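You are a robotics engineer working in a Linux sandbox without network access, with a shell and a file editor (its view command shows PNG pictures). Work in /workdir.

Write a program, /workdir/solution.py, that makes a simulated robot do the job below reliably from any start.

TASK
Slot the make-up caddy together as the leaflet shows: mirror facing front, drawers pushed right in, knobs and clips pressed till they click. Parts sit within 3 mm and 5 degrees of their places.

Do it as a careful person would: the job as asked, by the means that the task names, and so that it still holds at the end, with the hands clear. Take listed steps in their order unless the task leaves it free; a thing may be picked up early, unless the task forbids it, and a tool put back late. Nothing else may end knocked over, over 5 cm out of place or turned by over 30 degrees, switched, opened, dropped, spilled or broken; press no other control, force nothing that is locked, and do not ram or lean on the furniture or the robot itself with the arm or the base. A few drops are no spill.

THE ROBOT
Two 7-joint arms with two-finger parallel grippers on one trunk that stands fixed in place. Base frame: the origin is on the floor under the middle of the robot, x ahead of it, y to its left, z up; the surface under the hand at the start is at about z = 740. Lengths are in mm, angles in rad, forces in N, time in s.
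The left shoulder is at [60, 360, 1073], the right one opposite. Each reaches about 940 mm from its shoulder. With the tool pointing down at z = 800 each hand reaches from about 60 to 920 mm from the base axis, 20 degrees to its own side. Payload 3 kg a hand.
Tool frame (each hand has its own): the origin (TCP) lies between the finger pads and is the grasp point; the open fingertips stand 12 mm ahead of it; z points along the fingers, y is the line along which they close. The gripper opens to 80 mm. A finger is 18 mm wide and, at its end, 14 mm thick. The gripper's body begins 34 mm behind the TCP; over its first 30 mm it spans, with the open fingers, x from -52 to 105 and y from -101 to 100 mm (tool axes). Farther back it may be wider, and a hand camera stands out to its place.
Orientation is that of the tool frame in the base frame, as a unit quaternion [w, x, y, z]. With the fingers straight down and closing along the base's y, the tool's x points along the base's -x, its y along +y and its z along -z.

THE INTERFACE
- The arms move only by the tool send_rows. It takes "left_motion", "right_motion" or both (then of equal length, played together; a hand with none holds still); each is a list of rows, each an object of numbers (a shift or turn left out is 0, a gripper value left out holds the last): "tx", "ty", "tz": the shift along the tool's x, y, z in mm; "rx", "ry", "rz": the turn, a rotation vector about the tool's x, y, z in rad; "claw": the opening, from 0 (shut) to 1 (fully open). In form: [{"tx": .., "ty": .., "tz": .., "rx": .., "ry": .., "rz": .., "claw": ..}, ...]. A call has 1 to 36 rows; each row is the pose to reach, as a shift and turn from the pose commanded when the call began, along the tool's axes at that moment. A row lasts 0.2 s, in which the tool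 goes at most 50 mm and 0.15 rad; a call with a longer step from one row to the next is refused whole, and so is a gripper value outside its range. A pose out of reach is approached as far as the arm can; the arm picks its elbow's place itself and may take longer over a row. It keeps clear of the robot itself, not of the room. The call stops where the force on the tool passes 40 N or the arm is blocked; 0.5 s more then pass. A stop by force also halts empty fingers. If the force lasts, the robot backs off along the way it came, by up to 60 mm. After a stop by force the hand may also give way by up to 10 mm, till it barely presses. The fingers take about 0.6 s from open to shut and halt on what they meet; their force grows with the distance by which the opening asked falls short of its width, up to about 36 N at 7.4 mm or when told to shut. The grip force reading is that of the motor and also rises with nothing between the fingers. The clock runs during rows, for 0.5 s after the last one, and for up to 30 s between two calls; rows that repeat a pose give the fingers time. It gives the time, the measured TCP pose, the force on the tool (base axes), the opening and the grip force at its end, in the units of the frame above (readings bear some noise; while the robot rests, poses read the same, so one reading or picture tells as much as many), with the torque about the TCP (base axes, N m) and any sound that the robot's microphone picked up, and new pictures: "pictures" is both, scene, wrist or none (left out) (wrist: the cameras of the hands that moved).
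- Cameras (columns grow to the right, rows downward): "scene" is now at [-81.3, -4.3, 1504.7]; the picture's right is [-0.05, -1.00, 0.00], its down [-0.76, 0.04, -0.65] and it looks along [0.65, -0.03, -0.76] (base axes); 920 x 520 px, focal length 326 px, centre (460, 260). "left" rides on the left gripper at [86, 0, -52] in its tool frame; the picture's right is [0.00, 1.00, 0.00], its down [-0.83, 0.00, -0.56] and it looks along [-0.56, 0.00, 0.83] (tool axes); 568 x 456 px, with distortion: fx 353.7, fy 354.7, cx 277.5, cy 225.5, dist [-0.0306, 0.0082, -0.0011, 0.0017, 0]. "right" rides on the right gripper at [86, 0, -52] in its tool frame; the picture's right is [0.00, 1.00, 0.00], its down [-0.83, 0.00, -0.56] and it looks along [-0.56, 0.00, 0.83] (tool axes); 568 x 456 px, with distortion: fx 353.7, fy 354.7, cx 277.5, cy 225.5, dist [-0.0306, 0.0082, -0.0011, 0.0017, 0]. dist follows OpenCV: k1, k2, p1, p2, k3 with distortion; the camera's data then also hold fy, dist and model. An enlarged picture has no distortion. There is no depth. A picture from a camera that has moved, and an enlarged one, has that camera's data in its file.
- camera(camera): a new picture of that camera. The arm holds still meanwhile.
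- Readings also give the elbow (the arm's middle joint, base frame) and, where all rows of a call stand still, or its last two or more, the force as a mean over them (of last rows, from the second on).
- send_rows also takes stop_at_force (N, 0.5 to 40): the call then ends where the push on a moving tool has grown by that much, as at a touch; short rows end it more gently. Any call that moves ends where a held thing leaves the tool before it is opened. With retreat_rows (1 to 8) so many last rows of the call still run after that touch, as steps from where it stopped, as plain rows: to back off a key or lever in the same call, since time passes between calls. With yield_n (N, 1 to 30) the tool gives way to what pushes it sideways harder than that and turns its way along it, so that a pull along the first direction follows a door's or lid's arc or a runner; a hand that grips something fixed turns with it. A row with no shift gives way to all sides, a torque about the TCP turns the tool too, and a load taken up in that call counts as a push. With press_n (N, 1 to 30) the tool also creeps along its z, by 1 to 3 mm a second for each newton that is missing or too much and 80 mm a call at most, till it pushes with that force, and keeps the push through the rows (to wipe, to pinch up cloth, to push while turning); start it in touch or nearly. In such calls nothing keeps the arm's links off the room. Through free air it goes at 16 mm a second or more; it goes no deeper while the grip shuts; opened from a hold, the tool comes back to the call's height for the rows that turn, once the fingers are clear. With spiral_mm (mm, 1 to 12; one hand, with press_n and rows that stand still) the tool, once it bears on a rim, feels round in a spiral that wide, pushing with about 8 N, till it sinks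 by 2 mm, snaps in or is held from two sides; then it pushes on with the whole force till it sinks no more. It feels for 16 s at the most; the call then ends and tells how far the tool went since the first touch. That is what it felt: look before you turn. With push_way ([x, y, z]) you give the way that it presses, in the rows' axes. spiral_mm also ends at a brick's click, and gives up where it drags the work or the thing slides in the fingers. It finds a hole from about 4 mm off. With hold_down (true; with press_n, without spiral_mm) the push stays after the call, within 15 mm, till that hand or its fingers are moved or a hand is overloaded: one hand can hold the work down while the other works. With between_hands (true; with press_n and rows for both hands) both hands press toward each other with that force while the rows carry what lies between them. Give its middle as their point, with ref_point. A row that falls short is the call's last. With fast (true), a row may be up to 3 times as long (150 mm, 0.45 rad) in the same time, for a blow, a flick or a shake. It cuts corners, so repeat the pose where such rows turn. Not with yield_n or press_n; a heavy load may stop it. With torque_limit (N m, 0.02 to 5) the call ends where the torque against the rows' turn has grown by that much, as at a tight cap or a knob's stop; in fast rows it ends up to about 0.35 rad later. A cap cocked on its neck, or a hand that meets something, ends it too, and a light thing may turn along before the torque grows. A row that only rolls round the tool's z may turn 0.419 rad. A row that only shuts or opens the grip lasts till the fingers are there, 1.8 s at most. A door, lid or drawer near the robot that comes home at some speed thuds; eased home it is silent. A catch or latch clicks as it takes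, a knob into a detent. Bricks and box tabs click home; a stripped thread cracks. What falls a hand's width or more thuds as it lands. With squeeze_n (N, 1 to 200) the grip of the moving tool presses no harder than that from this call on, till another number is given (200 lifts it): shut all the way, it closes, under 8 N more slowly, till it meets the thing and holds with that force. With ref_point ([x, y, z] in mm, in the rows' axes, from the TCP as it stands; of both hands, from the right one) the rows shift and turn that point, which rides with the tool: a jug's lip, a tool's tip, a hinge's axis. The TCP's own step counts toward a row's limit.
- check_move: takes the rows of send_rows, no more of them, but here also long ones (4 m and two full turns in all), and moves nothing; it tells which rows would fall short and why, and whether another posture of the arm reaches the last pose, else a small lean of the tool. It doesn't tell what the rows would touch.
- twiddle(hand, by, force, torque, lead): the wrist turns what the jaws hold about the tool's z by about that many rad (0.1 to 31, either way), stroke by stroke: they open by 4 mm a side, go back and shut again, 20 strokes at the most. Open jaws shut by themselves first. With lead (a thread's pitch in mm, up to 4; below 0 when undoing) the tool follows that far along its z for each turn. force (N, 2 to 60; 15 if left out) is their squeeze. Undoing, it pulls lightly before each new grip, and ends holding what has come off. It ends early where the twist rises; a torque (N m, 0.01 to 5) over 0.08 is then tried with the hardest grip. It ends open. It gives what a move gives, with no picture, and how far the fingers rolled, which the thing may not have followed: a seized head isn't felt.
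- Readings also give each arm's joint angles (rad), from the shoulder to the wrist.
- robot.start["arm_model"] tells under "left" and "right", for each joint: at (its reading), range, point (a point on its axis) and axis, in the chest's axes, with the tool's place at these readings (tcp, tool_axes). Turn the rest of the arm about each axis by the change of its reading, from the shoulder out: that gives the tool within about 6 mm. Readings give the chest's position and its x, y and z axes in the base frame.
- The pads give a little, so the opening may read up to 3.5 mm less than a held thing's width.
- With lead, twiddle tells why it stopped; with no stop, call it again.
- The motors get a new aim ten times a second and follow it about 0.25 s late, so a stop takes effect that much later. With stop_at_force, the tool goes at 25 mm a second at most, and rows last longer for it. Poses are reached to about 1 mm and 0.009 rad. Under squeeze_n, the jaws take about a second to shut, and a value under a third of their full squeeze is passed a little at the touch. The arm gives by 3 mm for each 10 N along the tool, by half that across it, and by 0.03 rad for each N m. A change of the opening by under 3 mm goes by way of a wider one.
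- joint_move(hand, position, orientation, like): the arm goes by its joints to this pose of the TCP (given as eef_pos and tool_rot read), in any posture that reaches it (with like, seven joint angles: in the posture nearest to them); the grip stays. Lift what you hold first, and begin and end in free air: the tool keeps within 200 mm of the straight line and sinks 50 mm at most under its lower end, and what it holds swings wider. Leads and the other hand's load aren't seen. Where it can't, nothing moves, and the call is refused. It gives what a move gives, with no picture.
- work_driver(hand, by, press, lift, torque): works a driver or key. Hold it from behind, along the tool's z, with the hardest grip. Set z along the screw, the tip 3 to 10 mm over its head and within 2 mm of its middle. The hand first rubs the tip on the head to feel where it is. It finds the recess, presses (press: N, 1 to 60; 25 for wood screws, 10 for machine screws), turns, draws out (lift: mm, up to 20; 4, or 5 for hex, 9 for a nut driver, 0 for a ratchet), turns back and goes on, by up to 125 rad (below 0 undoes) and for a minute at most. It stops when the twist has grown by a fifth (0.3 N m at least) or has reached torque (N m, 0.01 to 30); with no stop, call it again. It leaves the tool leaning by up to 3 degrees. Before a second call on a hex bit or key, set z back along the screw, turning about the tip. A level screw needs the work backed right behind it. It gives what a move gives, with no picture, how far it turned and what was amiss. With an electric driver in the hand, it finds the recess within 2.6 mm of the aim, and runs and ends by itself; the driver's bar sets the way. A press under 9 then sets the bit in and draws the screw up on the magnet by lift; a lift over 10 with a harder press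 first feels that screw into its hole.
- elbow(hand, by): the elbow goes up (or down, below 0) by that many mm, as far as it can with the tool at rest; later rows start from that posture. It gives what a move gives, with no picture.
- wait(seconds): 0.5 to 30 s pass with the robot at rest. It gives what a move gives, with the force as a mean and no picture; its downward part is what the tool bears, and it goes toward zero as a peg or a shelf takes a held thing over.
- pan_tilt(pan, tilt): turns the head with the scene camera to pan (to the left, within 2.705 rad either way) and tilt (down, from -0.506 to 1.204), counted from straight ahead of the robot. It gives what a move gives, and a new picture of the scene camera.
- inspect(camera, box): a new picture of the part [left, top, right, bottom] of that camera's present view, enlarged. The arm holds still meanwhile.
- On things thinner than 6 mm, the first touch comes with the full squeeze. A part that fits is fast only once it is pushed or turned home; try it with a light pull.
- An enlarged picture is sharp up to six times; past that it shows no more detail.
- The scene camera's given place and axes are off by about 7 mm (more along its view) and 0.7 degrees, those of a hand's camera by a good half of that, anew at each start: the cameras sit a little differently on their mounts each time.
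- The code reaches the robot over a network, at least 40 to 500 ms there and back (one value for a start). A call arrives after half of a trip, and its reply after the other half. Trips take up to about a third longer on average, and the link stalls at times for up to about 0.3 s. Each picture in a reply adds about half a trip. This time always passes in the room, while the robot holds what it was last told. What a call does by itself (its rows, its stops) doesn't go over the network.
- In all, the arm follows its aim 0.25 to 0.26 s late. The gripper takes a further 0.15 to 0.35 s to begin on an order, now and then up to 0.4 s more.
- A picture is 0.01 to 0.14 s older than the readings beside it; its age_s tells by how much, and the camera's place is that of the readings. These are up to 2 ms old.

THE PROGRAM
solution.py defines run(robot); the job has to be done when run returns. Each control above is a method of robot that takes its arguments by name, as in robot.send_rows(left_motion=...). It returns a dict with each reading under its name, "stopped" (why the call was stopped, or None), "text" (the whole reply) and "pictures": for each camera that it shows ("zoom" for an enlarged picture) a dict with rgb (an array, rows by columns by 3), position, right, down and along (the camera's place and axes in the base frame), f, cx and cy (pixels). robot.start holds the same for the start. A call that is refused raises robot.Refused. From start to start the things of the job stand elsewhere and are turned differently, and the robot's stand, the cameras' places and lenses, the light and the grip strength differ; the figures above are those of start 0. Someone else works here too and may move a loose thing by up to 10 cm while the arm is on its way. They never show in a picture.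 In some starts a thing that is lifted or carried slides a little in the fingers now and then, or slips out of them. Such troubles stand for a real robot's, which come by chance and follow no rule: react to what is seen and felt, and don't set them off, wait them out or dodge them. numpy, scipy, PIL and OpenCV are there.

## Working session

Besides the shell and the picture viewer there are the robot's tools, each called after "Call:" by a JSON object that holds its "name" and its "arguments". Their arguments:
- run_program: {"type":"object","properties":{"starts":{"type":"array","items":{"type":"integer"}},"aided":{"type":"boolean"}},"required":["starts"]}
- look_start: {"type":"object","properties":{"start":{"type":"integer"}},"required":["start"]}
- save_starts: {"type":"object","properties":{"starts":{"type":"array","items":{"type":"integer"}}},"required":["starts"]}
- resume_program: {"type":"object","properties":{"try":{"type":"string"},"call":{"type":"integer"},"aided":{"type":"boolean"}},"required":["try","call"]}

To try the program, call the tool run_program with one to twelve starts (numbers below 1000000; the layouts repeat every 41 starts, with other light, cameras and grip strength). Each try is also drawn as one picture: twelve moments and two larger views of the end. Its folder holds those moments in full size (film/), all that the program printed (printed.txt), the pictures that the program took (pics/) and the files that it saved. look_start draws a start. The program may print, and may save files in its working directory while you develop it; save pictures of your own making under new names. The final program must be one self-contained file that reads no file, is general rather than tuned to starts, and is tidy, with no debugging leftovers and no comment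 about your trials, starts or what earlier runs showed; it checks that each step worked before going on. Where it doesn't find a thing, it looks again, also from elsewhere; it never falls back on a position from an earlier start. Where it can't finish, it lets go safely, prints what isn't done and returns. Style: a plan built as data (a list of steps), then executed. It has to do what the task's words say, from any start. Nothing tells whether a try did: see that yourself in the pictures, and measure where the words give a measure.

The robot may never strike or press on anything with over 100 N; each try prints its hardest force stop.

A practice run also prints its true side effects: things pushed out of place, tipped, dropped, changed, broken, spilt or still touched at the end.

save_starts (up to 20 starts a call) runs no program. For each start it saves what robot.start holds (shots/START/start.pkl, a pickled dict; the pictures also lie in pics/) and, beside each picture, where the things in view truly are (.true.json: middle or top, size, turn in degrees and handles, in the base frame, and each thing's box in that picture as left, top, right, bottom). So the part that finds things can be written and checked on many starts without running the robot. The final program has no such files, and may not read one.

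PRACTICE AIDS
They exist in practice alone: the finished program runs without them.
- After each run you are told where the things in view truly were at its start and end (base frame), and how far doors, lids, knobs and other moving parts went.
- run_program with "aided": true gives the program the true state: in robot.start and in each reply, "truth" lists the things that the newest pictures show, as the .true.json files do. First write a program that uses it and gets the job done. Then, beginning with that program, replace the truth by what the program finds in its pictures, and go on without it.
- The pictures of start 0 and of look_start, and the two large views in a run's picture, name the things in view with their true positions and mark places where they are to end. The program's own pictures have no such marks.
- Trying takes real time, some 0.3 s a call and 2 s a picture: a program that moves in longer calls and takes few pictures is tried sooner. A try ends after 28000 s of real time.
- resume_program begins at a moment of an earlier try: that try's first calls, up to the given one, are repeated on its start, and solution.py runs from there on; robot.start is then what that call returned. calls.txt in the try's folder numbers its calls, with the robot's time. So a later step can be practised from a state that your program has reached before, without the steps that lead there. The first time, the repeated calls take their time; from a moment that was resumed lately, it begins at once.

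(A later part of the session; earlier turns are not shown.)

```bash
cd /workdir; for d in runs/017*; do echo == $d; ls $d | head -80 | tr '\n' ' '; echo; tail -60 $d/log.txt; done
```

```text
== runs/017_start0
calls.txt f001.jpg f001.pkl f002.jpg f002.pkl f003.jpg f003.pkl f004.jpg f004.pkl f005.jpg f005.pkl f006.jpg f006.pkl f007.jpg f007.pkl f008.jpg f008.pkl f009.jpg f009.pkl f010.jpg f010.pkl f011.jpg f011.pkl f012.jpg f012.pkl f013.jpg f013.pkl f014.jpg f014.pkl f015.jpg f015.pkl f016.jpg f016.pkl f017.jpg f017.pkl f018.jpg f018.pkl f019.jpg f019.pkl f020.jpg f020.pkl f021.jpg f021.pkl f022.jpg f022.pkl f023.jpg f023.pkl f024.jpg f024.pkl f025.jpg f025.pkl f026.jpg f026.pkl f027.jpg f027.pkl f028.jpg f028.pkl f029.jpg f029.pkl f030.jpg f030.pkl f031.jpg f031.pkl f032.jpg f032.pkl f033.jpg f033.pkl f034.jpg f034.pkl f035.jpg f035.pkl f036.jpg f036.pkl f037.jpg f037.pkl f038.jpg f038.pkl f039.jpg f039.pkl f040.jpg 
  f092 1.2s | shelf [-0.29 -0.3  -0.38 -0.08 -0.05  0.17] sup 0.94 n 659 | base [ 0.04  0.16 -0.01 -0.   -0.    0.06] sup 0.89 n 2091
  PLACED shelf [  0.66 -36.41   1.54  -0.08  -0.12  -0.05] [36.44  0.15]
  grasp 0.1s -0.7 right shelf [ -0.   -58.76   9.  ] z [ 0.    0.87 -0.5 ] x [0.   0.5  0.87] turn 0 lean 0
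#415 875.4 r send_ n5 [ -4.   -0.1 -71.4]   -> [ 469.4 -140.1  945.2] F [0.  0.1 0.2] T [ 0.    0.02 -0.01] w 79.3  
#416 880.8 r joint n1 [0 0 0]   -> [ 486.7 -211.4  945. ] F [ 0.   0.1 -0.3] T [-0.01 -0.02 -0.04] w 79.3  
#417 882.9 r send_ n7 [-103.7   -0.3   60.1]   -> [ 485.8 -210.9  825.1] F [-0.4 -0.8 -0.1] T [-0.03 -0.01  0.02] w 79.3  
#418 884.7 r send_ n1 [0 0 0] 0.0  -> [ 485.8 -210.8  825.2] F [ 0.2 -0.5 -0.7] T [-0.02  0.01 -0.02] w 0.0  
#419 886.4 r send_ n5 [ 0.  0. 40.]   -> [ 486.3 -177.3  805.7] F [ 0.5 -0.6  0.4] T [ 0.03  0.01 -0.05] w 0.0  
#420 892.6 r send_ n27 [25.5 -0.  44.1]  {'stop_at_force': 5} -> [ 486.6 -126.3  805.7] F [ 0.  -1.9  0.6] T [-0.01 -0.01 -0.02] w 0.0  
#421 894.1 r send_ n4 [-4.7 -0.4 -9.3]   -> [ 486.5 -136.1  806.2] F [ 0.2  0.  -0.4] T [-0.01 -0.01  0.02] w 0.0  
#422 895.7 r send_ n4 [  0.  -0. -60.]   -> [ 485.1 -188.4  835.3] F [-0.3 -0.6 -0.7] T [-0.01  0.02 -0.03] w 0.0  
#423 897.2 r send_ n1 [0 0 0] 1.0  -> [ 485.1 -188.2  835.2] F [-0.2 -1.1 -0.7] T [ 0.   -0.03 -0.01] w 80.1  
  f093 0.8s | base [-0.54  1.33 -0.17 -0.11 -0.02 -0.23] sup 0.80 n 3578
  f094 0.8s | shelf [-0.2   0.84  0.31  0.36  0.15  0.26] sup 0.94 n 529 | base [ 0.27  0.02 -0.03 -0.02  0.01  0.07] sup 0.83 n 3017
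  PLACED shelf [0.19 0.8  1.88 0.3  0.03 0.15] [2.05 0.34]
  grasp 0.1s -0.7 right shelf [ -0.   -58.76   9.  ] z [ 0.    0.87 -0.5 ] x [0.   0.5  0.87] turn 0 lean 0
#426 901.1 r joint n1 [0 0 0]   -> [ 486.2 -172.4  825.3] F [-0.3  0.4  0.6] T [-0.02  0.    0.01] w 80.1  
#427 902.7 r send_ n1 [0 0 0] 0.0  -> [ 486.1 -172.8  824.8] F [ 0.2  0.  -0.9] T [-0.01  0.02 -0.01] w 0.0  
#428 904.4 r send_ n5 [-0.  0. 40.]   -> [ 486.5 -137.9  805.9] F [ 1.5  1.1 -0.1] T [ 0.    0.   -0.01] w 0.0  
#429 906.8 r send_ n8 [ 6.8  0.  11.9]  {'stop_at_force': 5} -> [ 486.3 -124.3  805.7] F [ 1.  -1.6  1.3] T [ 0.    0.02 -0.02] w 0.0  
#430 908.3 r send_ n4 [-4.3 -0.  -8.9]   -> [ 486.4 -134.6  806.7] F [ 0.4 -0.7 -0.3] T [ 0.01  0.03 -0.01] w 0.0  
#431 909.8 r send_ n4 [ -0.   0. -60.]   -> [ 485.6 -185.7  836.1] F [ 0.6 -0.5  0.5] T [-0.03  0.    0.  ] w 0.0  
#432 911.6 r send_ n1 [0 0 0] 1.0  -> [ 485.6 -185.6  836.1] F [-0.3  0.2 -0.8] T [-0.01  0.01  0.03] w 79.5  
  f095 1.2s | base [ 0.11  2.2   0.04 -0.    0.02 -0.09] sup 0.83 n 3588
  f096 1.1s | shelf [-0.01  0.91 -0.02  0.   -0.02 -0.02] sup 0.94 n 534 | base [-0.05  0.1  -0.03 -0.01  0.    0.  ] sup 0.84 n 3030
  PLACED shelf [0.24 0.8  1.9  0.31 0.01 0.13] [2.07 0.34]
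  grasp 0.1s -0.7 right shelf [ -0.   -58.76   9.  ] z [ 0.    0.87 -0.5 ] x [0.   0.5  0.87] turn 0 lean 0
#435 916.3 r joint n1 [0 0 0]   -> [ 485.7 -171.   825.3] F [-0.1 -0.1  0.4] T [-0.02  0.   -0.05] w 79.5  
#436 918.3 r send_ n1 [0 0 0] 0.0  -> [ 485.8 -170.6  824.8] F [ 0.   0.  -0.2] T [-0.04 -0.03  0.  ] w 0.0  
#437 920.1 r send_ n5 [ 0. -0. 40.]   -> [ 486.  -136.7  805.6] F [ 0.1 -0.4 -0.2] T [ 0.01  0.01 -0.02] w 0.0  
#438 922.4 r send_ n8 [ 6.8  0.  11.9]  {'stop_at_force': 5} -> [ 487.  -123.2  805.2] F [-0.2 -1.9  1.2] T [ 0.04  0.01 -0.01] w 0.0  
#439 924.0 r send_ n4 [-5.3  0.7 -9.6]   -> [ 487.4 -133.4  805.3] F [-0.7  0.2 -0.1] T [ 0.01 -0.02  0.03] w 0.0  
#440 925.8 r send_ n5 [ -0.   0. -60.]   -> [ 486.6 -185.6  834.4] F [-0.2  0.6  0.1] T [-0.02  0.   -0.01] w 0.0  
#441 927.5 r send_ n1 [0 0 0] 1.0  -> [ 486.6 -185.5  834.3] F [-0.3  0.2  0. ] T [ 0.02  0.   -0.02] w 79.9  
TROUBLE the shelf does not sit right
end clock 928 real 1297 calls 441
wall rack None [577.73 174.92 739.92   0.06   0.08   0.06]
right post wall base [49.01 -0.76  0.63 -0.4   0.26 90.37]
left post wall base [-48.48  -0.28   0.54  -0.16   0.27  89.97]
right side wall base [113.46   0.21  -0.02   0.07   0.26  90.35]
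left side wall base [-113.35   -0.76    0.18   -0.37   -0.17   89.96]
pocket rack None [746.23 192.04 739.94  -0.08  -0.06  -0.01]
right pocket front base [ 87.46 -45.86   0.02   0.44   0.37   0.66]
left pocket front base [ -87.98  -46.11    0.06   -0.04    0.16 -179.86]
right divider base [87.9   0.29  0.01  0.03 -0.09 -0.25]
left divider base [-87.51  -0.59   0.17  -0.08   0.05 179.71]
mirror pocket rack [ 44.   0.   6.  -0.  -0. -90.]
back rack None [771.23 -75.86 740.43  -0.06  -0.05  -0.07]
back board base [ 0.07 46.58  0.08 -0.31 -0.06  0.17]
stand None [ 725.62 -358.6   739.88    0.      0.     -0.02]
base None [486.41 -62.51 751.81  -0.14  -0.02  -0.45]
lower drawer None [ 583.16 -301.27  739.92    0.18   -0.19  -98.53]
upper drawer None [ 556.29 -442.89  739.67   -0.23   -0.37  -66.5 ]
cup None [409.67 183.56 739.72   0.27  -0.75   3.27]
shelf base [ 0.24 -3.5  44.4   0.31  0.01  0.13]
window board None [ 724.14 -427.18  755.76   -0.27   -0.15  -90.31]
left clip None [ 605.48 -219.73  739.86    0.25    0.18  149.43]
right clip None [410.41 300.23 739.94   0.2   -0.21 -14.19]
lower knob None [ 410.69 -380.    755.83  179.99    0.57    0.13]
upper knob None [ 748.05 -100.35  761.67   -0.03    0.2    -0.71]
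== runs/017_start2
calls.txt f001.jpg f001.pkl f002.jpg f002.pkl f003.jpg f003.pkl f004.jpg f004.pkl f005.jpg f005.pkl f006.jpg f006.pkl f007.jpg f007.pkl f008.jpg f008.pkl f009.jpg f009.pkl f010.jpg f010.pkl f011.jpg f011.pkl f012.jpg f012.pkl f013.jpg f013.pkl f014.jpg f014.pkl f015.jpg f015.pkl f016.jpg f016.pkl f017.jpg f017.pkl f018.jpg f018.pkl f019.jpg f019.pkl f020.jpg f020.pkl f021.jpg f021.pkl f022.jpg f022.pkl f023.jpg f023.pkl f024.jpg f024.pkl f025.jpg f025.pkl f026.jpg f026.pkl f027.jpg f027.pkl f028.jpg f028.pkl f029.jpg f029.pkl f030.jpg f030.pkl f031.jpg f031.pkl f032.jpg f032.pkl f033.jpg f033.pkl f034.jpg f034.pkl f035.jpg f035.pkl f036.jpg f036.pkl f037.jpg f037.pkl f038.jpg f038.pkl f039.jpg f039.pkl f040.jpg 
#319 660.4 l send_ n8 [ -9.6   0.1 -26.3]  {'stop_at_force': 12} -> [745.4 191.4 845.1] F [ 0.5 -0.3 -0.1] T [ 0.02 -0.04  0.  ] w 3.9  
#320 663.6 l send_ n11 [ -65.4    0.5 -178.6]   -> [ 745.4  191.5 1035.1] F [ 0.7 -0.4 -0.1] T [0.01 0.02 0.  ] w 3.9  
#321 668.3 l joint n1 [0 0 0]   -> [ 396.8  -63.1 1035. ] F [ 0.9  0.4 -0.8] T [-0.01 -0.02 -0.03] w 3.9  
#322 669.9 l send_ n4 [15.  -0.  41.6]   -> [397.  -63.1 990.2] F [ 0.4 -0.1 -0.2] T [0.02 0.   0.02] w 3.9  
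#323 673.2 r joint n1 [0 0 0]   -> [ 427.  -222.7  933.8] F [ 0.2  0.2 -0.6] T [ 0.   -0.04 -0.01] w 80.1  
  f081 1.2s | left divider [ 0.05  0.03  0.19 -0.36  0.04 -0.19] sup 0.97 n 198 | base [ 0.08 -0.45 -0.38  0.02 -0.05 -0.07] sup 0.88 n 2812
  sight: mates off [-0.59 -0.8  -0.21] in hand [ 0.09  0.04  0.19 -0.41  0.04 -0.24]
#326 681.4 l send_ n23 [35.7 -1.2 96.1]  {'stop_at_force': 6} -> [395.6 -64.1 888. ] F [-0.5  0.3  0.2] T [ 0.   -0.02  0.01] w 3.9  
  f082 1.1s | left divider [ 0.12  0.14 -0.03 -0.12  0.11 -0.27] sup 0.94 n 225 | base [-0.08  0.16  0.08  0.05  0.07  0.1 ] sup 0.88 n 2533
  sight: mates off [-0.61 -0.72 -0.07] in hand [ 0.26  0.19  0.17 -0.56  0.17 -0.57]
#329 685.2 l send_ n2 [-0.3 -0.2 -0.3]   -> [395.6 -64.1 888. ] F [-0.3  0.3 -0.4] T [-0.01 -0.01  0.03] w 3.9  
#330 686.4 l send_ n2 [-0.2 -0.3 -0.3]   -> [395.8 -64.2 889. ] F [0.6 0.3 0.7] T [ 0.01  0.01 -0.02] w 3.9  
#331 687.8 l send_ n3 [-2.5  0.   0.9]  {'stop_at_force': 8.0} -> [398.6 -64.9 889.3] F [-0.5 -0.3 -0.9] T [ 0.    0.   -0.01] w 3.9  
#332 695.8 l send_ n36 [23.7  0.4 65.3]  {'stop_at_force': 8.0} -> [398.3 -64.9 823.4] F [1.2 0.1 0.3] T [ 0.04  0.01 -0.01] w 3.9 STOP stopped in row 36 (left hand): the force on the tool changed by as much as was asked; the commanded pose now lies on the row's line, as far along as the tool got stopped in row 36 (left hand): the force on the tool changed by as much as was asked; the commanded pose now lies on the row's line, as far along as the tool got
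#333 700.5 l send_ n19 [-20.   -0.2 -62.2]   -> [396.5 -64.8 888. ] F [ 0.  -0.6 -0.7] T [ 0.   -0.02 -0.03] w 3.9  
  f083 1.0s | left divider [-0.01 -0.01 -0.01 -0.19 -0.03 -0.12] sup 0.92 n 225 | base [-0.08  0.32  0.03  0.04  0.01  0.09] sup 0.87 n 2513
  sight: mates off [-0.63 -0.78 -0.05] in hand [ 0.21  0.18  0.19 -0.78  0.15 -0.71]
#336 704.7 l send_ n2 [ 0.1  0.  -0.1]   -> [395.3 -64.9 888.1] F [-0.6  0.3 -0.6] T [0.01 0.02 0.01] w 3.9  
#337 705.9 l send_ n2 [-0.3  0.1 -0.2]   -> [395.5 -64.9 889. ] F [0.  0.1 0. ] T [-0.01 -0.03  0.01] w 3.9  
#338 707.3 l send_ n3 [-2.5  0.   0.9]  {'stop_at_force': 8.0} -> [398.2 -65.1 889. ] F [ 0.  -0.2  0.7] T [-0.01  0.02 -0.01] w 3.9  
#339 715.4 l send_ n36 [23.7  0.6 65.3]  {'stop_at_force': 8.0} -> [399.  -65.  823.2] F [-0.4  0.2  0.3] T [0.01 0.   0.01] w 3.9 STOP stopped in row 36 (left hand): the force on the tool changed by as much as was asked; the commanded pose now lies on the row's line, as far along as the tool got stopped in row 36 (left hand): the force on the tool changed by as much as was asked; the commanded pose now lies on the row's line, as far along as the tool got
#340 720.0 l send_ n19 [-19.3  -0.1 -62.7]   -> [395.8 -65.1 888.4] F [ 0.7 -0.1 -0.7] T [-0.01  0.   -0.04] w 3.9  
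  f084 1.0s | left divider [-0.19  0.05  0.02 -0.04  0.03  0.01] sup 0.92 n 225 | base [-0.08 -0.21  0.   -0.   -0.    0.04] sup 0.88 n 2524
  sight: mates off [-0.94 -0.67 -0.03] in hand [ 0.07  0.26  0.22 -0.83  0.13 -0.73]
#343 723.9 l send_ n2 [ 0.5 -0.3 -0.2]   -> [395.  -65.  888.4] F [0.6 0.  0.5] T [ 0.02 -0.01 -0.01] w 3.9  
#344 725.3 l send_ n3 [-2.5  0.   0.9]  {'stop_at_force': 8.0} -> [397.2 -64.9 888.3] F [-0.3 -0.6 -0.1] T [ 0.    0.   -0.01] w 3.9  
#345 733.4 l send_ n36 [23.6  0.6 65.3]  {'stop_at_force': 8.0} -> [397.8 -64.8 823.2] F [-0.1  0.2  1.2] T [ 0.    0.06 -0.01] w 3.9 STOP stopped in row 36 (left hand): the force on the tool changed by as much as was asked; the commanded pose now lies on the row's line, as far along as the tool got stopped in row 36 (left hand): the force on the tool changed by as much as was asked; the commanded pose now lies on the row's line, as far along as the tool got
#346 738.0 l send_ n19 [-20.   -0.6 -62.5]   -> [395.1 -65.  888.6] F [ 0.2 -0.4 -0.8] T [0.01 0.01 0.03] w 3.9  
  f085 0.9s | left divider [-0.04  0.01 -0.03  0.05  0.08 -0.03] sup 0.90 n 225 | base [-0.41  0.21 -0.02  0.02  0.04  0.01] sup 0.88 n 2536
  sight: mates off [-0.66 -0.67  0.01] in hand [ 0.01  0.25  0.22 -0.78  0.22 -0.75]
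#349 741.8 l send_ n2 [ 0.1  0.2 -0.1]   -> [395.1 -65.1 888.6] F [-0.8 -1.2 -0.6] T [ 0.    0.03 -0.01] w 3.9  
#350 743.2 l send_ n3 [-2.5  0.   0.9]  {'stop_at_force': 8.0} -> [397.4 -65.2 888.7] F [ 0.4 -0.8 -0.3] T [ 0.   -0.03  0.  ] w 3.9  
#351 751.1 l send_ n36 [23.8  0.6 65.3]  {'stop_at_force': 8.0} -> [397.9 -65.  823.2] F [0.9 0.7 1. ] T [-0.03 -0.01 -0.01] w 3.9 STOP stopped in row 35 (left hand): the force on the tool changed by as much as was asked; the commanded pose now lies on the row's line, as far along as the tool got stopped in row 35 (left hand): the force on the tool changed by as much as was asked; the commanded pose now lies on the row's line, as far along as the tool got
#352 755.7 l send_ n19 [-19.8  -0.3 -62.6]   -> [394.5 -64.2 888.3] F [-0.1 -0.2  0.3] T [-0.02  0.   -0.01] w 3.9  
TROUBLE the left divider does not go in
end clock 756 real 1055 calls 352
wall rack None [577.66 125.16 739.3    0.08   0.08   0.  ]
right post wall base [48.61 -0.26  0.67 -0.23 -0.26 90.19]
left post wall base [-48.87  -0.68   0.8   -0.21  -0.04  90.02]
right side wall base [112.83  -0.04   0.02   0.1    0.22  90.36]
left side wall base [-113.71   -0.61   -0.01   -0.26   -0.34   90.04]
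pocket rack None [745.71 141.94 739.44  -0.14  -0.11  -0.13]
right pocket front base [ 87.26 -45.28   0.07   0.77   0.02   0.01]
left pocket front base [ -88.07  -46.18   -0.13    0.14    0.28 -179.87]
right divider base [87.28  0.02  0.12  0.11 -0.12 -0.32]
left divider left [ 20.73   0.81  60.79 176.57  -1.37 -31.49]
mirror pocket rack [ 44.   0.   6.  -0.  -0. -90.]
back rack None [ 771.01 -124.99  739.73    0.01   -0.05   -0.11]
back board base [-0.26 46.57  0.02 -0.1  -0.14  0.13]
stand None [ 725.28 -408.79  739.75    0.      0.     -0.05]
base None [487.22 -63.87 751.2    0.15   0.22  -0.25]
lower drawer None [ 539.99 -477.57  739.93    0.06   -0.09 -107.95]
upper drawer None [ 533.77 -297.85  740.06    0.31    0.12 -114.8 ]
cup None [506.05 299.45 739.34  -1.14  -0.9  165.86]
shelf None [ 734.49 -332.51  755.6     0.06    0.11   88.26]
window board None [ 723.59 -477.31  755.7    -0.09   -0.16  -90.27]
left clip None [ 581.56 -212.26  739.7    -0.34    0.27   11.64]
right clip None [390.12 200.22 739.87   0.14   0.11  28.24]
lower knob None [ 745.51 -100.33  761.98    0.11    0.28   -0.43]
upper knob None [ 671.14 -196.61  746.25   24.76   85.7   -25.5 ]
== runs/017_start3
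calls.txt f001.jpg f001.pkl f002.jpg f002.pkl f003.jpg f003.pkl f004.jpg f004.pkl f005.jpg f005.pkl f006.jpg f006.pkl f007.jpg f007.pkl f008.jpg f008.pkl f009.jpg f009.pkl f010.jpg f010.pkl f011.jpg f011.pkl f012.jpg f012.pkl f013.jpg f013.pkl f014.jpg f014.pkl f015.jpg f015.pkl f016.jpg f016.pkl f017.jpg f017.pkl f018.jpg f018.pkl f019.jpg f019.pkl f020.jpg f020.pkl f021.jpg f021.pkl f022.jpg f022.pkl f023.jpg f023.pkl f024.jpg f024.pkl f025.jpg f025.pkl f026.jpg f026.pkl f027.jpg f027.pkl f028.jpg f028.pkl f029.jpg f029.pkl f030.jpg f030.pkl f031.jpg f031.pkl f032.jpg f032.pkl f033.jpg f033.pkl f034.jpg f034.pkl f035.jpg f035.pkl f036.jpg f036.pkl f037.jpg f037.pkl f038.jpg f038.pkl f039.jpg f039.pkl f040.jpg 
#167 343.7 l send_ n6 [-49.4  -0.1  85.3]   -> [369.8 -57.9 936.2] F [-1.   0.9 -0.3] T [ 0.03  0.   -0.01] w 4.4  
#168 347.1 r joint n1 [0 0 0]   -> [ 493.6 -298.5  935.1] F [-0.7  0.4 -0.1] T [-0.01 -0.01  0.  ] w 80.2  
  f048 1.2s | left side wall [-0.68  0.55 -0.46 -0.05 -0.25  0.06] sup 0.90 n 405 | base [ 0.65  0.19 -0.03  0.11  0.02 -0.06] sup 0.92 n 2164
  sight: mates off [0. 0. 0.] in hand [-0.68  0.55 -0.46 -0.05 -0.25  0.06]
#171 354.6 l send_ n22 [-48.4  -1.3  85.2]  {'stop_at_force': 6} -> [370.8 -58.6 837.8] F [-0.9  0.   1. ] T [-0.03 -0.01 -0.01] w 4.4  
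  f049 0.7s | left side wall [-0.06  0.18  0.23 -0.05  0.01 -0.25] sup 0.91 n 399 | base [-0.08  0.01  0.02  0.    0.04 -0.1 ] sup 0.92 n 1529
  sight: mates off [0. 0. 0.] in hand [-0.74  0.74 -0.22 -0.1  -0.24 -0.19]
#174 357.6 l send_ n2 [-0.1 -0.2 -0.4]   -> [370.7 -58.8 838.7] F [-0.6 -0.5 -0.9] T [ 0.06  0.01 -0.01] w 4.4  
#175 358.8 l send_ n2 [-0.1 -0.6 -0.1]   -> [372.  -58.3 838.5] F [0.5 0.  0.3] T [0.02 0.02 0.01] w 4.4  
#176 360.0 l send_ n2 [ 0.2  0.  -0. ]   -> [373.  -58.4 838.4] F [-0.5 -0.2  0.3] T [0. 0. 0.] w 4.4  
#177 361.2 l send_ n2 [ 0.2  0.5 -0.1]   -> [372.3 -58.5 839.2] F [ 0.3  0.4 -1.2] T [0.   0.03 0.01] w 4.4  
#178 363.8 l send_ n9 [-7.3  0.2 12.6]  {'stop_at_force': 8.0} -> [372.  -59.4 826.9] F [-0.8  2.   5.2] T [0.03 0.03 0.01] w 4.4  
#179 365.2 l send_ n3 [ 2.  -0.1 -1.8]   -> [371.9 -60.  826.9] F [0.  0.5 1.1] T [0.02 0.   0.03] w 4.4  
#180 366.6 l send_ n1 [0 0 0] 0.2125  -> [371.8 -60.1 827. ] F [-0.4 -0.1 -0.3] T [ 0.01 -0.01 -0.01] w 16.8  
#181 368.6 l send_ n6 [  0.   0. -25.]   -> [371.5 -48.  848.5] F [0.7 0.5 0.1] T [-0.01 -0.02 -0.01] w 16.8  
#182 370.3 l send_ n4 [  0.   0. -45.]   -> [371.9 -24.3 887.5] F [-0.7  0.5  0.2] T [ 0.03  0.01 -0.01] w 16.8  
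#183 372.1 l send_ n1 [0 0 0] 1.0  -> [371.9 -24.3 887.5] F [-0.5  0.   0.4] T [-0.02  0.    0.02] w 80.0  
  f050 0.6s | base [-0.21 -1.11 -0.03  0.04 -0.03 -0.07] sup 0.88 n 2159
  f051 0.7s | left side wall [-0.06  1.09 -0.08 -0.1   0.05  0.01] sup 0.91 n 422 | base [ 0.18 -0.1  -0.01  0.    0.    0.02] sup 0.88 n 1740
  PLACED left side wall [-0.5   0.   -0.06  0.09  0.15 -0.22] [0.41 0.28]
== step 8 back board calls 185 clock 372 real 476
  grasp 2.1s -2.1 right back board [-12.   0.  82.] z [ 0.  0. -1.] x [-1.  0. -0.] turn 180 lean 3
  grasp 2.1s -2.1 right back board [-12.   0.  82.] z [ 0.  0. -1.] x [-1.  0. -0.] turn 180 lean 3
#186 381.5 r joint n1 [0 0 0]   -> [ 785.5 -186.7  897. ] F [ 0.3  0.2 -0.1] T [ 0.01  0.04 -0.02] w 80.2  
#187 382.9 r send_ n1 [0 0 0] 0.625  -> [ 785.1 -187.2  896.9] F [-0.5  0.3 -0.4] T [ 0.01 -0.01 -0.03] w 49.9  
  f052 0.4s | back rack [ 0.2  -0.46  0.03 -0.06 -0.07 -0.03] sup 0.95 n 416
  f053 0.2s | back board [-0.11  0.56 -0.04  0.45  0.17  0.04] sup 0.98 n 203
#189 385.4 r send_ n1 [0 0 0] 0.30625  -> [ 785.1 -187.2  896.9] F [0.6 0.9 0.6] T [ 0.   -0.02 -0.02] w 24.0  
#190 387.0 r send_ n4 [ 0.6  0.2 48. ]   -> [ 787.2 -188.6  849.6] F [-1.  -0.2 -0.3] T [-0.06 -0.01  0.02] w 24.0  
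#191 389.2 r send_ n7 [-0. -0. 22.]  {'stop_at_force': 8} -> [ 788.5 -188.2  827.9] F [ 0.5  0.3 -0.1] T [-0.01  0.01 -0.03] w 24.0  
#192 390.6 r send_ n1 [0 0 0] 0.0  -> [ 788.6 -188.2  828.1] F [ 0.6  0.6 -0.4] T [ 0.   -0.02 -0.01] w 4.4  
#193 393.0 r send_ n8 [  0.   -0.1 -28. ]  {'stop_at_force': 12} -> [ 787.3 -187.6  855. ] F [-0.3  0.3 -0.4] T [ 0.   -0.02 -0.01] w 4.4  
#194 395.8 l joint n1 [0 0 0]   -> [ 339.2  391.  1140.2] F [-0.7  0.5  0.3] T [-0.02 -0.05 -0.01] w 80.0  
#195 398.1 r send_ n10 [  -0.6  -11.3 -179.4]   -> [ 787.2 -188.3  958.3] F [-0.1  0.5  1.7] T [-0.01  0.    0.  ] w 0.0 STOP stopped in row 7 (right hand): the held thing left the tool; the commanded pose is now the measured one stopped in row 7 (right hand): the held thing left the tool; the commanded pose is now the measured one
TROUBLE the right hand met something on its way
end clock 398 real 509 calls 195
wall rack None [577.49  75.83 739.43   0.07   0.06   0.15]
right post wall base [48.86 -0.57  0.77 -0.13 -0.   90.02]
left post wall base [-48.52   0.22   0.8   -0.13  -0.28  89.99]
right side wall base [113.37  -0.52   0.31   0.21   0.05  90.06]
left side wall base [-114.      0.     -0.06    0.19    0.05   89.78]
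pocket rack None [745.73  92.   739.41   0.     0.    -0.04]
right pocket front pocket rack [-45.  -48.   13.5   0.    0.  -90. ]
left pocket front pocket rack [-45.   48.   13.5   0.   -0.   90. ]
right divider pocket rack [  0.  -48.   13.5   0.    0.  -90. ]
left divider pocket rack [-0.  48.  13.5  0.  -0.  90. ]
mirror pocket rack [ 44.   0.   6.   0.   0. -90.]
back rack None [ 770.76 -175.5   739.44   -0.06   -0.07   -0.07]
back board right [ -12.    0.   82.   -0. -180.   -0.]
stand None [ 725.34 -458.99  739.41    0.      0.     -0.04]
base None [484.39 -97.05 751.23   0.09   0.12  -0.08]
lower drawer None [ 524.95 -303.74  739.65    0.05   -0.07 -102.82]
upper drawer None [ 508.23 -445.28  739.91    0.23   -0.07 -124.97]
cup None [547.98 278.8  739.35   0.3   -0.98  41.58]
shelf None [ 727.05 -390.56  755.41   -0.05    0.34   89.66]
window board None [ 725.39 -528.11  755.31   -0.27   -0.26  -90.37]
left clip None [ 628.1  -380.02  739.75    0.28   -0.09  149.88]
right clip None [ 668.71 -208.08  739.5     0.2    -0.16   61.38]
lower knob None [ 674.74 -294.73  746.29 -114.32   20.1   118.24]
upper knob None [ 746.8  -150.14  761.57    0.12    0.32    0.63]
```

```bash
cd /workdir; cat src/10_frames.py src/20_shapes.py
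```

```text
"""Slots the make-up caddy together with two arms.

Every part has a small solid model. The models are fitted to the edges in the
camera pictures, and the same models tell which grasps, views and paths are free.
Lengths are in mm, forces in N, and angles in degrees unless they are joint angles.
The caddy's frame has x to the right as seen from its front, y to its rear and
z = 0 on top of its base.
"""
import copy
import itertools
from contextlib import contextmanager
from dataclasses import dataclass, replace

import cv2
import numpy as np
from scipy.optimize import least_squares
from scipy.spatial.transform import Rotation


class Trouble(Exception):
    """A step did not go as planned."""


# ---------------------------------------------------------------------- frames

def frame(x=0., y=0., z=0., rx=0., ry=0., rz=0.):
    """A 4x4 pose, turned about the fixed x, y and z axes in that order."""
    pose = np.eye(4)
    pose[:3, :3] = Rotation.from_euler('xyz', [rx, ry, rz], degrees=True).as_matrix()
    pose[:3, 3] = x, y, z
    return pose


def unit(v):
    v = np.asarray(v, float)
    return v / np.maximum(np.linalg.norm(v, axis=-1, keepdims=True), 1e-12)


def aim(origin, z_axis, y_axis):
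    """The pose at origin with the given z axis, and its y axis nearest to the given one."""
    z = unit(z_axis)
    x = unit(np.cross(y_axis, z))
    pose = np.eye(4)
    pose[:3] = np.column_stack([x, np.cross(z, x), z, origin])
    return pose


def inv(pose):
    return np.linalg.inv(pose)


def place(pose, points):
    """Points of a frame (or of each of several frames) in the frame's parent."""
    return np.asarray(points, float) @ np.swapaxes(pose[..., :3, :3], -1, -2) + (
        pose[:3, 3] if pose.ndim == 2 else pose[..., None, :3, 3])


def twist(step):
    """The pose (or poses) for a shift and a rotation vector in degrees."""
    step = np.asarray(step, float)
    pose = np.broadcast_to(np.eye(4), step.shape[:-1] + (4, 4)).copy()
    pose[..., :3, :3] = Rotation.from_rotvec(step[..., 3:], degrees=True).as_matrix()
    pose[..., :3, 3] = step[..., :3]
    return pose


def untwist(pose):
    turn = Rotation.from_matrix(pose[..., :3, :3]).as_rotvec(degrees=True)
    return np.concatenate([pose[..., :3, 3], turn], axis=-1)


def gap(a, b):
    """Distance and angle between two poses."""
    step = untwist(inv(a) @ b)
    return np.linalg.norm(step[:3]), np.linalg.norm(step[3:])


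def between(a, b, mm, degrees=10.):
    """Poses on the straight way from a (left out) to b, in steps of at most that size."""
    length, angle = gap(a, b)
    count = int(max(1, np.ceil(length / mm), np.ceil(angle / degrees)))
    return a @ twist(np.arange(1, count + 1)[:, None] / count * untwist(inv(a) @ b))


def shifted(pose, by):
    """The pose moved along its parent's axes."""
    return frame(*by) @ pose


def raised(pose, by):
    return shifted(pose, (0, 0, by))


def heading(pose):
    return np.degrees(np.arctan2(pose[1, 0], pose[0, 0]))


def backed(tool, by):
    """The tool's pose drawn back along its fingers."""
    return tool @ frame(z=-by)


def padded(points, margin):
    return np.vstack([points + margin * step for step in np.r_[np.eye(3), -np.eye(3)]])


# ---------------------------------------------------------------------- solids

def rectangle(x0, x1, y0, y1, cut=0.):
    """The corners of a rectangle, anticlockwise; cut takes that much off each corner."""
    if not cut:
        return [(x0, y0), (x1, y0), (x1, y1), (x0, y1)]
    return [(x0, y0 + cut), (x0 + cut, y0), (x1 - cut, y0), (x1, y0 + cut),
            (x1, y1 - cut), (x1 - cut, y1), (x0 + cut, y1), (x0, y1 - cut)]


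def rounded(x0, x1, y0, y1, radius):
    corners = [(x1 - radius, y1 - radius), (x0 + radius, y1 - radius),
               (x0 + radius, y0 + radius), (x1 - radius, y0 + radius)]
    return [(x + radius * np.cos(a), y + radius * np.sin(a)) for k, (x, y) in enumerate(corners)
            for a in np.radians(90 * k + np.linspace(0, 90, 5))]


def spaced(a, b, step):
    """Points spread evenly between a and b, half a step off both."""
    count = max(1, int(round(np.linalg.norm(np.subtract(b, a)) / step)))
    return np.add(a, (np.arange(count)[:, None] + .5) / count * np.subtract(b, a))


def thinned(items, most):
    return items[np.linspace(0, len(items) - 1, min(most, len(items))).astype(int)]


class Outline:
    """A polygon (anticlockwise) with holes, and a map of the distance to it."""
    CELL = .25

    def __init__(self, outer, holes=()):
        self.loops = [np.array(outer, float)] + [np.array(hole, float)[::-1] for hole in holes]
        self.low, self.high = self.loops[0].min(0), self.loops[0].max(0)
        self.map = None
        self.plain = not holes and len(outer) == 4 and all(
            (np.isin(corner, [self.low, self.high])).all() for corner in self.loops[0])
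        if not self.plain:
            columns, rows = np.ceil((self.high - self.low + 20) / self.CELL).astype(int)
            inside = np.zeros((rows, columns), np.uint8)
            cv2.fillPoly(inside, [np.int32((loop - self.low + 10) / self.CELL * 16) for loop in self.loops],
                         1, shift=4)
            within = cv2.distanceTransform(inside, cv2.DIST_L2, 5)
            without = cv2.distanceTransform(1 - inside, cv2.DIST_L2, 5)
            self.map = (without - within + inside) * self.CELL

    def distance(self, xy):
        if self.plain:
            return box_distance(np.maximum(self.low - xy, xy - self.high))
        near = np.clip(xy, self.low - 9, self.high + 9)
        cell = ((near - self.low + 10) / self.CELL + .5).astype(int)
        value, beyond = self.map[cell[..., 1], cell[..., 0]], np.linalg.norm(xy - near, axis=-1)
        return np.where(beyond > 0, np.sqrt(value ** 2 + beyond ** 2 + 18 * beyond), value)

    def sides(self):
        """Each side's two ends, its outward normal and that of the side before it."""
        for loop in self.loops:
            ends = np.roll(loop, -1, 0)
            normals = unit((ends - loop)[:, ::-1] * [1, -1])
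            yield from zip(loop, ends, normals, np.roll(normals, 1, 0))


def box_distance(excess):
    """Signed distance to a box, from how far a point lies outside it along each axis."""
    return np.linalg.norm(np.maximum(excess, 0), axis=-1) + np.minimum(excess.max(-1), 0)


def edge(a, b, one, other, hollow=False):
    """Samples of an edge: place, direction, the two faces' normals, is it sharp, is it hollow."""
    rest = np.r_[unit(np.subtract(b, a)), one, other, np.dot(one, other) < .8 or one is other, hollow]
    return [np.r_[point, rest] for point in spaced(a, b, 2.5)]


class Prism:
    """An outline drawn out along the z axis of the given pose."""

    def __init__(self, outer, z0, z1, holes=(), pose=np.eye(4)):
        self.outline, self.z0, self.z1 = Outline(outer, holes), z0, z1
        self.pose, self.back = pose, inv(pose)
        self.low, self.high = np.r_[self.outline.low, z0], np.r_[self.outline.high, z1]

    def distance(self, local):
        along = np.maximum(self.z0 - local[..., 2], local[..., 2] - self.z1)
        return box_distance(np.stack([self.outline.distance(local[..., :2]), along], -1))

    def edges(self):
        rows = []
        for a, b, normal, before in self.outline.sides():
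            for z, face in ((self.z0, (0, 0, -1)), (self.z1, (0, 0, 1))):
                rows += edge((*a, z), (*b, z), (*normal, 0), face)
            hollow = before[0] * normal[1] < before[1] * normal[0]
            rows += edge((*a, self.z0), (*a, self.z1), (*normal, 0), (*before, 0), hollow)
        return rows

    def skin(self, step):
        rim = np.vstack([np.vstack([a, spaced(a, b, step)]) for a, b, _, _ in self.outline.sides()])
        grid = np.stack(np.meshgrid(*[spaced([a], [b], step)[:, 0] for a, b in
                                      zip(self.outline.low, self.outline.high)]), -1).reshape(-1, 2)
        grid = grid[self.outline.distance(grid) < 0]
        levels = np.linspace(self.z0, self.z1, int(np.ceil((self.z1 - self.z0) / step)) + 1)
        layers = [(rim, z) for z in levels] + [(grid, self.z0), (grid, self.z1)]
        return np.vstack([np.c_[xy, np.full(len(xy), z)] for xy, z in layers])


class Turned:
    """A profile of (radius, z), from the bottom up, spun about the z axis."""
    pose = back = np.eye(4)

    def __init__(self, profile):
        self.profile = np.array(profile, float)
        self.outline = Outline(np.vstack([self.profile, self.profile[::-1] * [-1, 1]]))
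        (radius, z1), z0 = self.outline.high, self.outline.low[1]
        self.low, self.high = np.array([-radius, -radius, z0]), np.array([radius, radius, z1])

    def distance(self, local):
        return self.outline.distance(np.stack([np.hypot(local[..., 0], local[..., 1]), local[..., 2]], -1))

    def edges(self):
        def spun(rz, angle):
            return np.array([rz[0] * np.cos(angle), rz[0] * np.sin(angle), rz[1]])
        rows, half = [], np.pi / 20
        for a, b, normal, before in list(self.outline.sides())[:len(self.profile)]:
            hollow = before[0] * normal[1] < before[1] * normal[0]
            for angle in np.arange(20) * 2 * half:
                rows += edge(spun(a / [np.cos(half), 1], angle - half), spun(a / [np.cos(half), 1], angle + half),
                             spun(normal, angle), spun(before, angle), hollow)
                if b[0] > 0 and abs(normal[0]) > .3:
                    rows += edge(spun(a, angle), spun(b, angle), spun(normal, angle - half), spun(normal, angle + half))
        return rows

    def skin(self, step):
        rz = np.vstack([self.profile] + [spaced(a, b, step) for a, b in zip(self.profile, self.profile[1:])])
        return np.vstack([np.c_[rz[:, :1] * [np.cos(a), np.sin(a)], rz[:, 1]] for a in np.arange(12) * np.pi / 6])


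class Balls:
    pose = back = np.eye(4)

    def __init__(self, centres, radii):
        self.centres, self.radii = centres, radii
        self.low, self.high = (centres - radii[:, None]).min(0), (centres + radii[:, None]).max(0)

    def distance(self, local):
        return (np.linalg.norm(local[..., None, :] - self.centres, axis=-1) - self.radii).min(-1)


UPRIGHT = frame(rx=90)      # lays an outline into the x-z plane; its z is then the part's -y


def block(x0, x1, y0, y1, z0, z1):
    return Prism(rectangle(x0, x1, y0, y1), z0, z1)


def board(outline, thickness=5.):
    return Prism(outline, -thickness / 2, thickness / 2, pose=UPRIGHT)


def marking(loop, z, pose=np.eye(4)):
    """The edges of something drawn on, or cut into, a face that looks along the pose's z."""
    face = pose[:3, 2]
    corners = place(pose, [(*xy, z) for xy in loop])
    return [row for a, b in zip(corners, np.roll(corners, -1, 0)) for row in edge(a, b, face, face)]


class Shape:
    """Solids and markings that make up one rigid thing. rests are the ways in which it lies on the table,
    each a pose and the range of turns about the vertical that look different."""

    def __init__(self, colour, solids, markings=(), rests=(), step=4.):
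        self.colour, self.solids, self.rests = colour, solids, rests
        corners = np.vstack([place(s.pose, list(itertools.product(*zip(s.low, s.high)))) for s in solids])
        self.low, self.high = corners.min(0), corners.max(0)
        self.middle, self.size = (self.low + self.high) / 2, np.linalg.norm(self.high - self.low)
        self.edges, self.skin = np.zeros((0, 14)), None
        if step:
            self.skin = np.vstack([place(s.pose, s.skin(step)) for s in solids])
        if colour:
            tables = [np.array(rows) for rows in markings]
            for solid in solids:
                table = np.array(solid.edges())
                table[:, :12] = (table[:, :12].reshape(-1, 4, 3) @ solid.pose[:3, :3].T).reshape(-1, 12)
                table[:, :3] += solid.pose[:3, 3]
                tables.append(table)
            self.edges = np.vstack(tables)

    def nearness(self, points, within):
        """The distance from each point to the shape, capped at within."""
        result = np.full(len(points), float(within))
        near = np.flatnonzero(((points > self.low - within) & (points < self.high + within)).all(1))
        for solid in self.solids if len(near) else ():
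            result[near] = np.minimum(result[near], solid.distance(place(solid.back, points[near])))
        return result

    def hides(self, points, eye):
        """Which of the points the shape hides from an eye at that place."""
        hidden = np.zeros(len(points), bool)
        for solid in self.solids:
            start = place(solid.back, points)
            way = unit(place(solid.back, eye) - start) + 1e-9
            a, b = (solid.low - start) / way, (solid.high - start) / way
            enter = np.maximum(np.minimum(a, b).max(1), 0)
            leave = np.minimum(np.maximum(a, b).min(1), np.linalg.norm(place(solid.back, eye) - start, axis=1))
            cross = np.flatnonzero(leave > enter + .3)
            if len(cross):
                along = enter[cross, None] + (leave - enter)[cross, None] * np.linspace(.02, .98, 24)
                depth = solid.distance(start[cross, None] + along[..., None] * way[cross, None])
                hidden[cross[depth.min(1) < -.2]] = True
        return hidden


class Body:
    """A shape somewhere in the room, by itself or riding on a parent."""

    def __init__(self, name, shape, pose=None, parent=None):
        self.name, self.shape, self.parent, self.local = name, shape, parent, pose

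    @property
    def pose(self):
        return self.local if self.parent is None else self.parent.pose @ self.local

    @pose.setter
    def pose(self, pose):
        self.local = pose if self.parent is None else inv(self.parent.pose) @ pose

    @property
    def known(self):
        return self.local is not None and getattr(self.parent, 'known', True)

    @property
    def middle(self):
        return place(self.pose, self.shape.middle)

    @property
    def points(self):
        return place(self.pose, thinned(self.shape.skin, 400))

    def ride_on(self, parent):
        pose, self.parent = self.pose, parent
        self.pose = pose


def room_for(points, poses, obstacles, within):
    """How near the points, carried to each of the poses, come to the obstacles, up to within."""
    reach = np.linalg.norm(points, axis=1).max() + within
    result = np.full(len(poses), float(within))
    for body in obstacles:
        local = inv(body.pose) @ poses
        near = np.flatnonzero(body.shape.nearness(local[:, :3, 3], reach) < reach)
        if len(near):
            found = body.shape.nearness(place(local[near], points).reshape(-1, 3), within)
            result[near] = np.minimum(result[near], found.reshape(len(near), -1).min(1))
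    return result


# ---------------------------------------------------------------------- the kit

def tab(x0, x1):
    return [(x0, 0), (x0, -5), (x0 + 1.5, -7.5), (x1 - 1.5, -7.5), (x1, -5), (x1, 0)]


def notch(x, mouth, end, half=2.9):
    """A notch with a flared mouth, as met on the way anticlockwise round a board."""
    s = 1 if end < mouth else -1
    side = [(half + 2, mouth), (half, mouth - 4 * s), (half, end)]
    return [(x + s * dx, z) for dx, z in side] + [(x - s * dx, z) for dx, z in side[::-1]]


def post_wall(rail_side):
    outline = [(-58, 0), *tab(-36, 24), (58, 0), (58, 86.5), (56, 88.5), *notch(47, 88.5, 41.5), (33.6, 88.5),
               (29.8, 125), (29.8, 159), (28.3, 160.5), *notch(20, 160.5, 137.5), (11.3, 160.5), (9.8, 159),
               (9.8, 125), (6, 88.5), (-24, 88.5), (-24, 93), (-25.5, 95.3), (-42.5, 95.3), (-44, 93),
               (-44, 88.5), (-56, 88.5), (-58, 86.5)]
    return Shape('white', [board(outline), block(-50, 42, *sorted([2.5 * rail_side, 7.5 * rail_side]), 37.5, 42.5)])


def pocket_board(top_line, notch_top):
    return Shape('pink', [board([(-36, 0), *tab(-26, 14), *notch(26, 0, notch_top), (36, 0), *top_line])])


def arch(half, shoulder, top):
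    return [(half * np.cos(a), shoulder + (top - shoulder) * np.sin(a)) for a in np.linspace(0, np.pi, 17)]


ARROW = [(-10, -15), (10, -15), (10, -33), (25, -33), (0, -55), (-25, -33), (-10, -33)]
BASE = Shape('white', [block(-126, 126, -64, 64, -12, 0)], [marking(ARROW, 0)], [(frame(z=12), 360)])
RIGHT_POST_WALL, LEFT_POST_WALL = post_wall(1), post_wall(-1)
SIDE_WALL = Shape('white', [board([
    (-58, 0), *tab(-36, 24), (58, 0), (58, 80), (55, 84), *notch(47, 84, 41.5), (35, 84), (25, 80.5),
    (4.9, 67), *notch(0, 66, 31.5)[1:-1], (-4.9, 64), (-20, 58),
    (-41.1, 48), *notch(-46, 46, 21.5)[1:-1], (-50.9, 45), (-55, 45), (-58, 42)])])
BACK_BOARD = Shape('pink', [board([
    (-123.5, 0), *[p for x in (-113.5, -48.5, 48.5, 113.5) for p in notch(x, 0, 42.5)],
    (123.5, 0), (123.5, 81), (120.5, 84), (-120.5, 84), (-123.5, 81)])])
DIVIDER = pocket_board([(36, 61), (33, 64), (-36, 64)], 32.4)
POCKET_FRONT = pocket_board([(36, 41), (33, 44), (9.5, 44), (1, 37), (-13.5, 37), (-21.5, 44), (-36, 44)], 22.4)
SHELF = Shape('pink', [Prism(rectangle(-45.5, 45.5, -47.5, 47.5), 0, 5,
                             [rounded(8, 33, -22, 22, 3), rounded(-33, -8, -22, 22, 3)])],
              rests=[(frame(z=16), 180), (frame(), 180)])
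WINDOW_BOARD = Shape('white', [Prism(
    [(-60, -50.75), (60, -50.75), (60, 11), (45.5, 11), (45.5, 50.75), (-45.5, 50.75), (-45.5, 11), (-60, 11)], 0, 5,
    [rounded(-27, 27, -29, 31, 3), rectangle(45.7, 51.3, -37.3, -16.7), rectangle(-51.3, -45.7, -37.3, -16.7)])],
    rests=[(frame(z=16), 360), (frame(), 360)])
DRAWER = Shape('purple', [Prism(rectangle(-45, 45, -50, 50), 0, 37, [rectangle(-41.5, 41.5, -45, 46.5)]),
                          block(-41.5, 41.5, -45, 46.5, 0, 3)],
               [marking(rectangle(-3.2, 3.2, 15.3, 21.7), 50, UPRIGHT)], [(frame(), 360)])
MIRROR = Shape('purple', [board([
    (-42.3, 7), (-35.3, 0), (35.3, 0), (42.3, 7), (42.3, 26), (56, 26), (56, 38), (42.3, 38),
    *arch(42.3, 46, 74), (-42.3, 38), (-56, 38), (-56, 26), (-42.3, 26)])],
    [marking([(-36, 16.5), (36, 16.5), *arch(36, 45, 67)], 3, UPRIGHT)])
KNOB = Shape('brass', [Turned([(1.3, -6), (2, -4.5), (2, 0), (6, 0), (6, 1), (3, 1.2), (3, 6.5), (7, 9),
                               (7, 14.5), (5.5, 16)])], step=2,
             rests=[(frame(z=22), 1), (frame(z=16, rx=180), 1), (frame(z=6.5, ry=88), 360)])
CLIP = Shape('brass', [block(-12, 12, -5, 5, 0, 12.7)], rests=[(frame(), 180)], step=2)
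CUP = Shape('teal', [Prism(rounded(-24, 24, -19, 19, 6), 0, 100, [rounded(-21, 21, -16, 16, 3)])],
            rests=[(frame(), 180)])


def rack(length, width):
    return Shape('brown', [block(-length / 2, length / 2, -width / 2, width / 2, 0, 22)], step=8)


STAND = Shape('brown', [block(-54, 54, -123, 123, 0, 3)], step=8)

# The racks are screwed down together. Their frame lies on the table under the back board,
# with x away from the robot. Each rack is listed with the parts that stand in it.
RACKS = [
    ('wall rack', rack(134, 160), frame(-215, 250), [
        ('right post wall', RIGHT_POST_WALL, frame(0, -63, 13.5)), ('left post wall', LEFT_POST_WALL, frame(0, -21, 13.5)),
        ('right side wall', SIDE_WALL, frame(0, 21, 13.5)), ('left side wall', SIDE_WALL, frame(0, 63, 13.5))]),
    ('pocket rack', rack(126, 194), frame(-47, 267), [
        ('right pocket front', POCKET_FRONT, frame(-45, -48, 13.5, rz=-90)),
        ('left pocket front', POCKET_FRONT, frame(-45, 48, 13.5, rz=90)),
        ('right divider', DIVIDER, frame(0, -48, 13.5, rz=-90)), ('left divider', DIVIDER, frame(0, 48, 13.5, rz=90)),
        ('mirror', MIRROR, frame(44, 0, 6, rz=-90))]),
    ('back rack', rack(80, 270), frame(-22, 0), [('back board', BACK_BOARD, frame(22, 0, 6, rz=-90))]),
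    ('stand', STAND, frame(-67, -284), [])]

# What the hands keep away from, in the racks' frame.
SURROUNDINGS = [
    ('table', block(-580, 400, -490, 1500, -60, 0)),
    ('room wall', block(-900, 600, -700, -490, -700, 1200)),
    ('leaflet', Prism([(24, 0), (400, 0), (400, 260), (173, 260)], -1200, 260, pose=UPRIGHT)),
    ('other things', block(-330, 400, 545, 1500, 0, 90))]
WORK_AREA = (-575, 20), (-485, 520)
```

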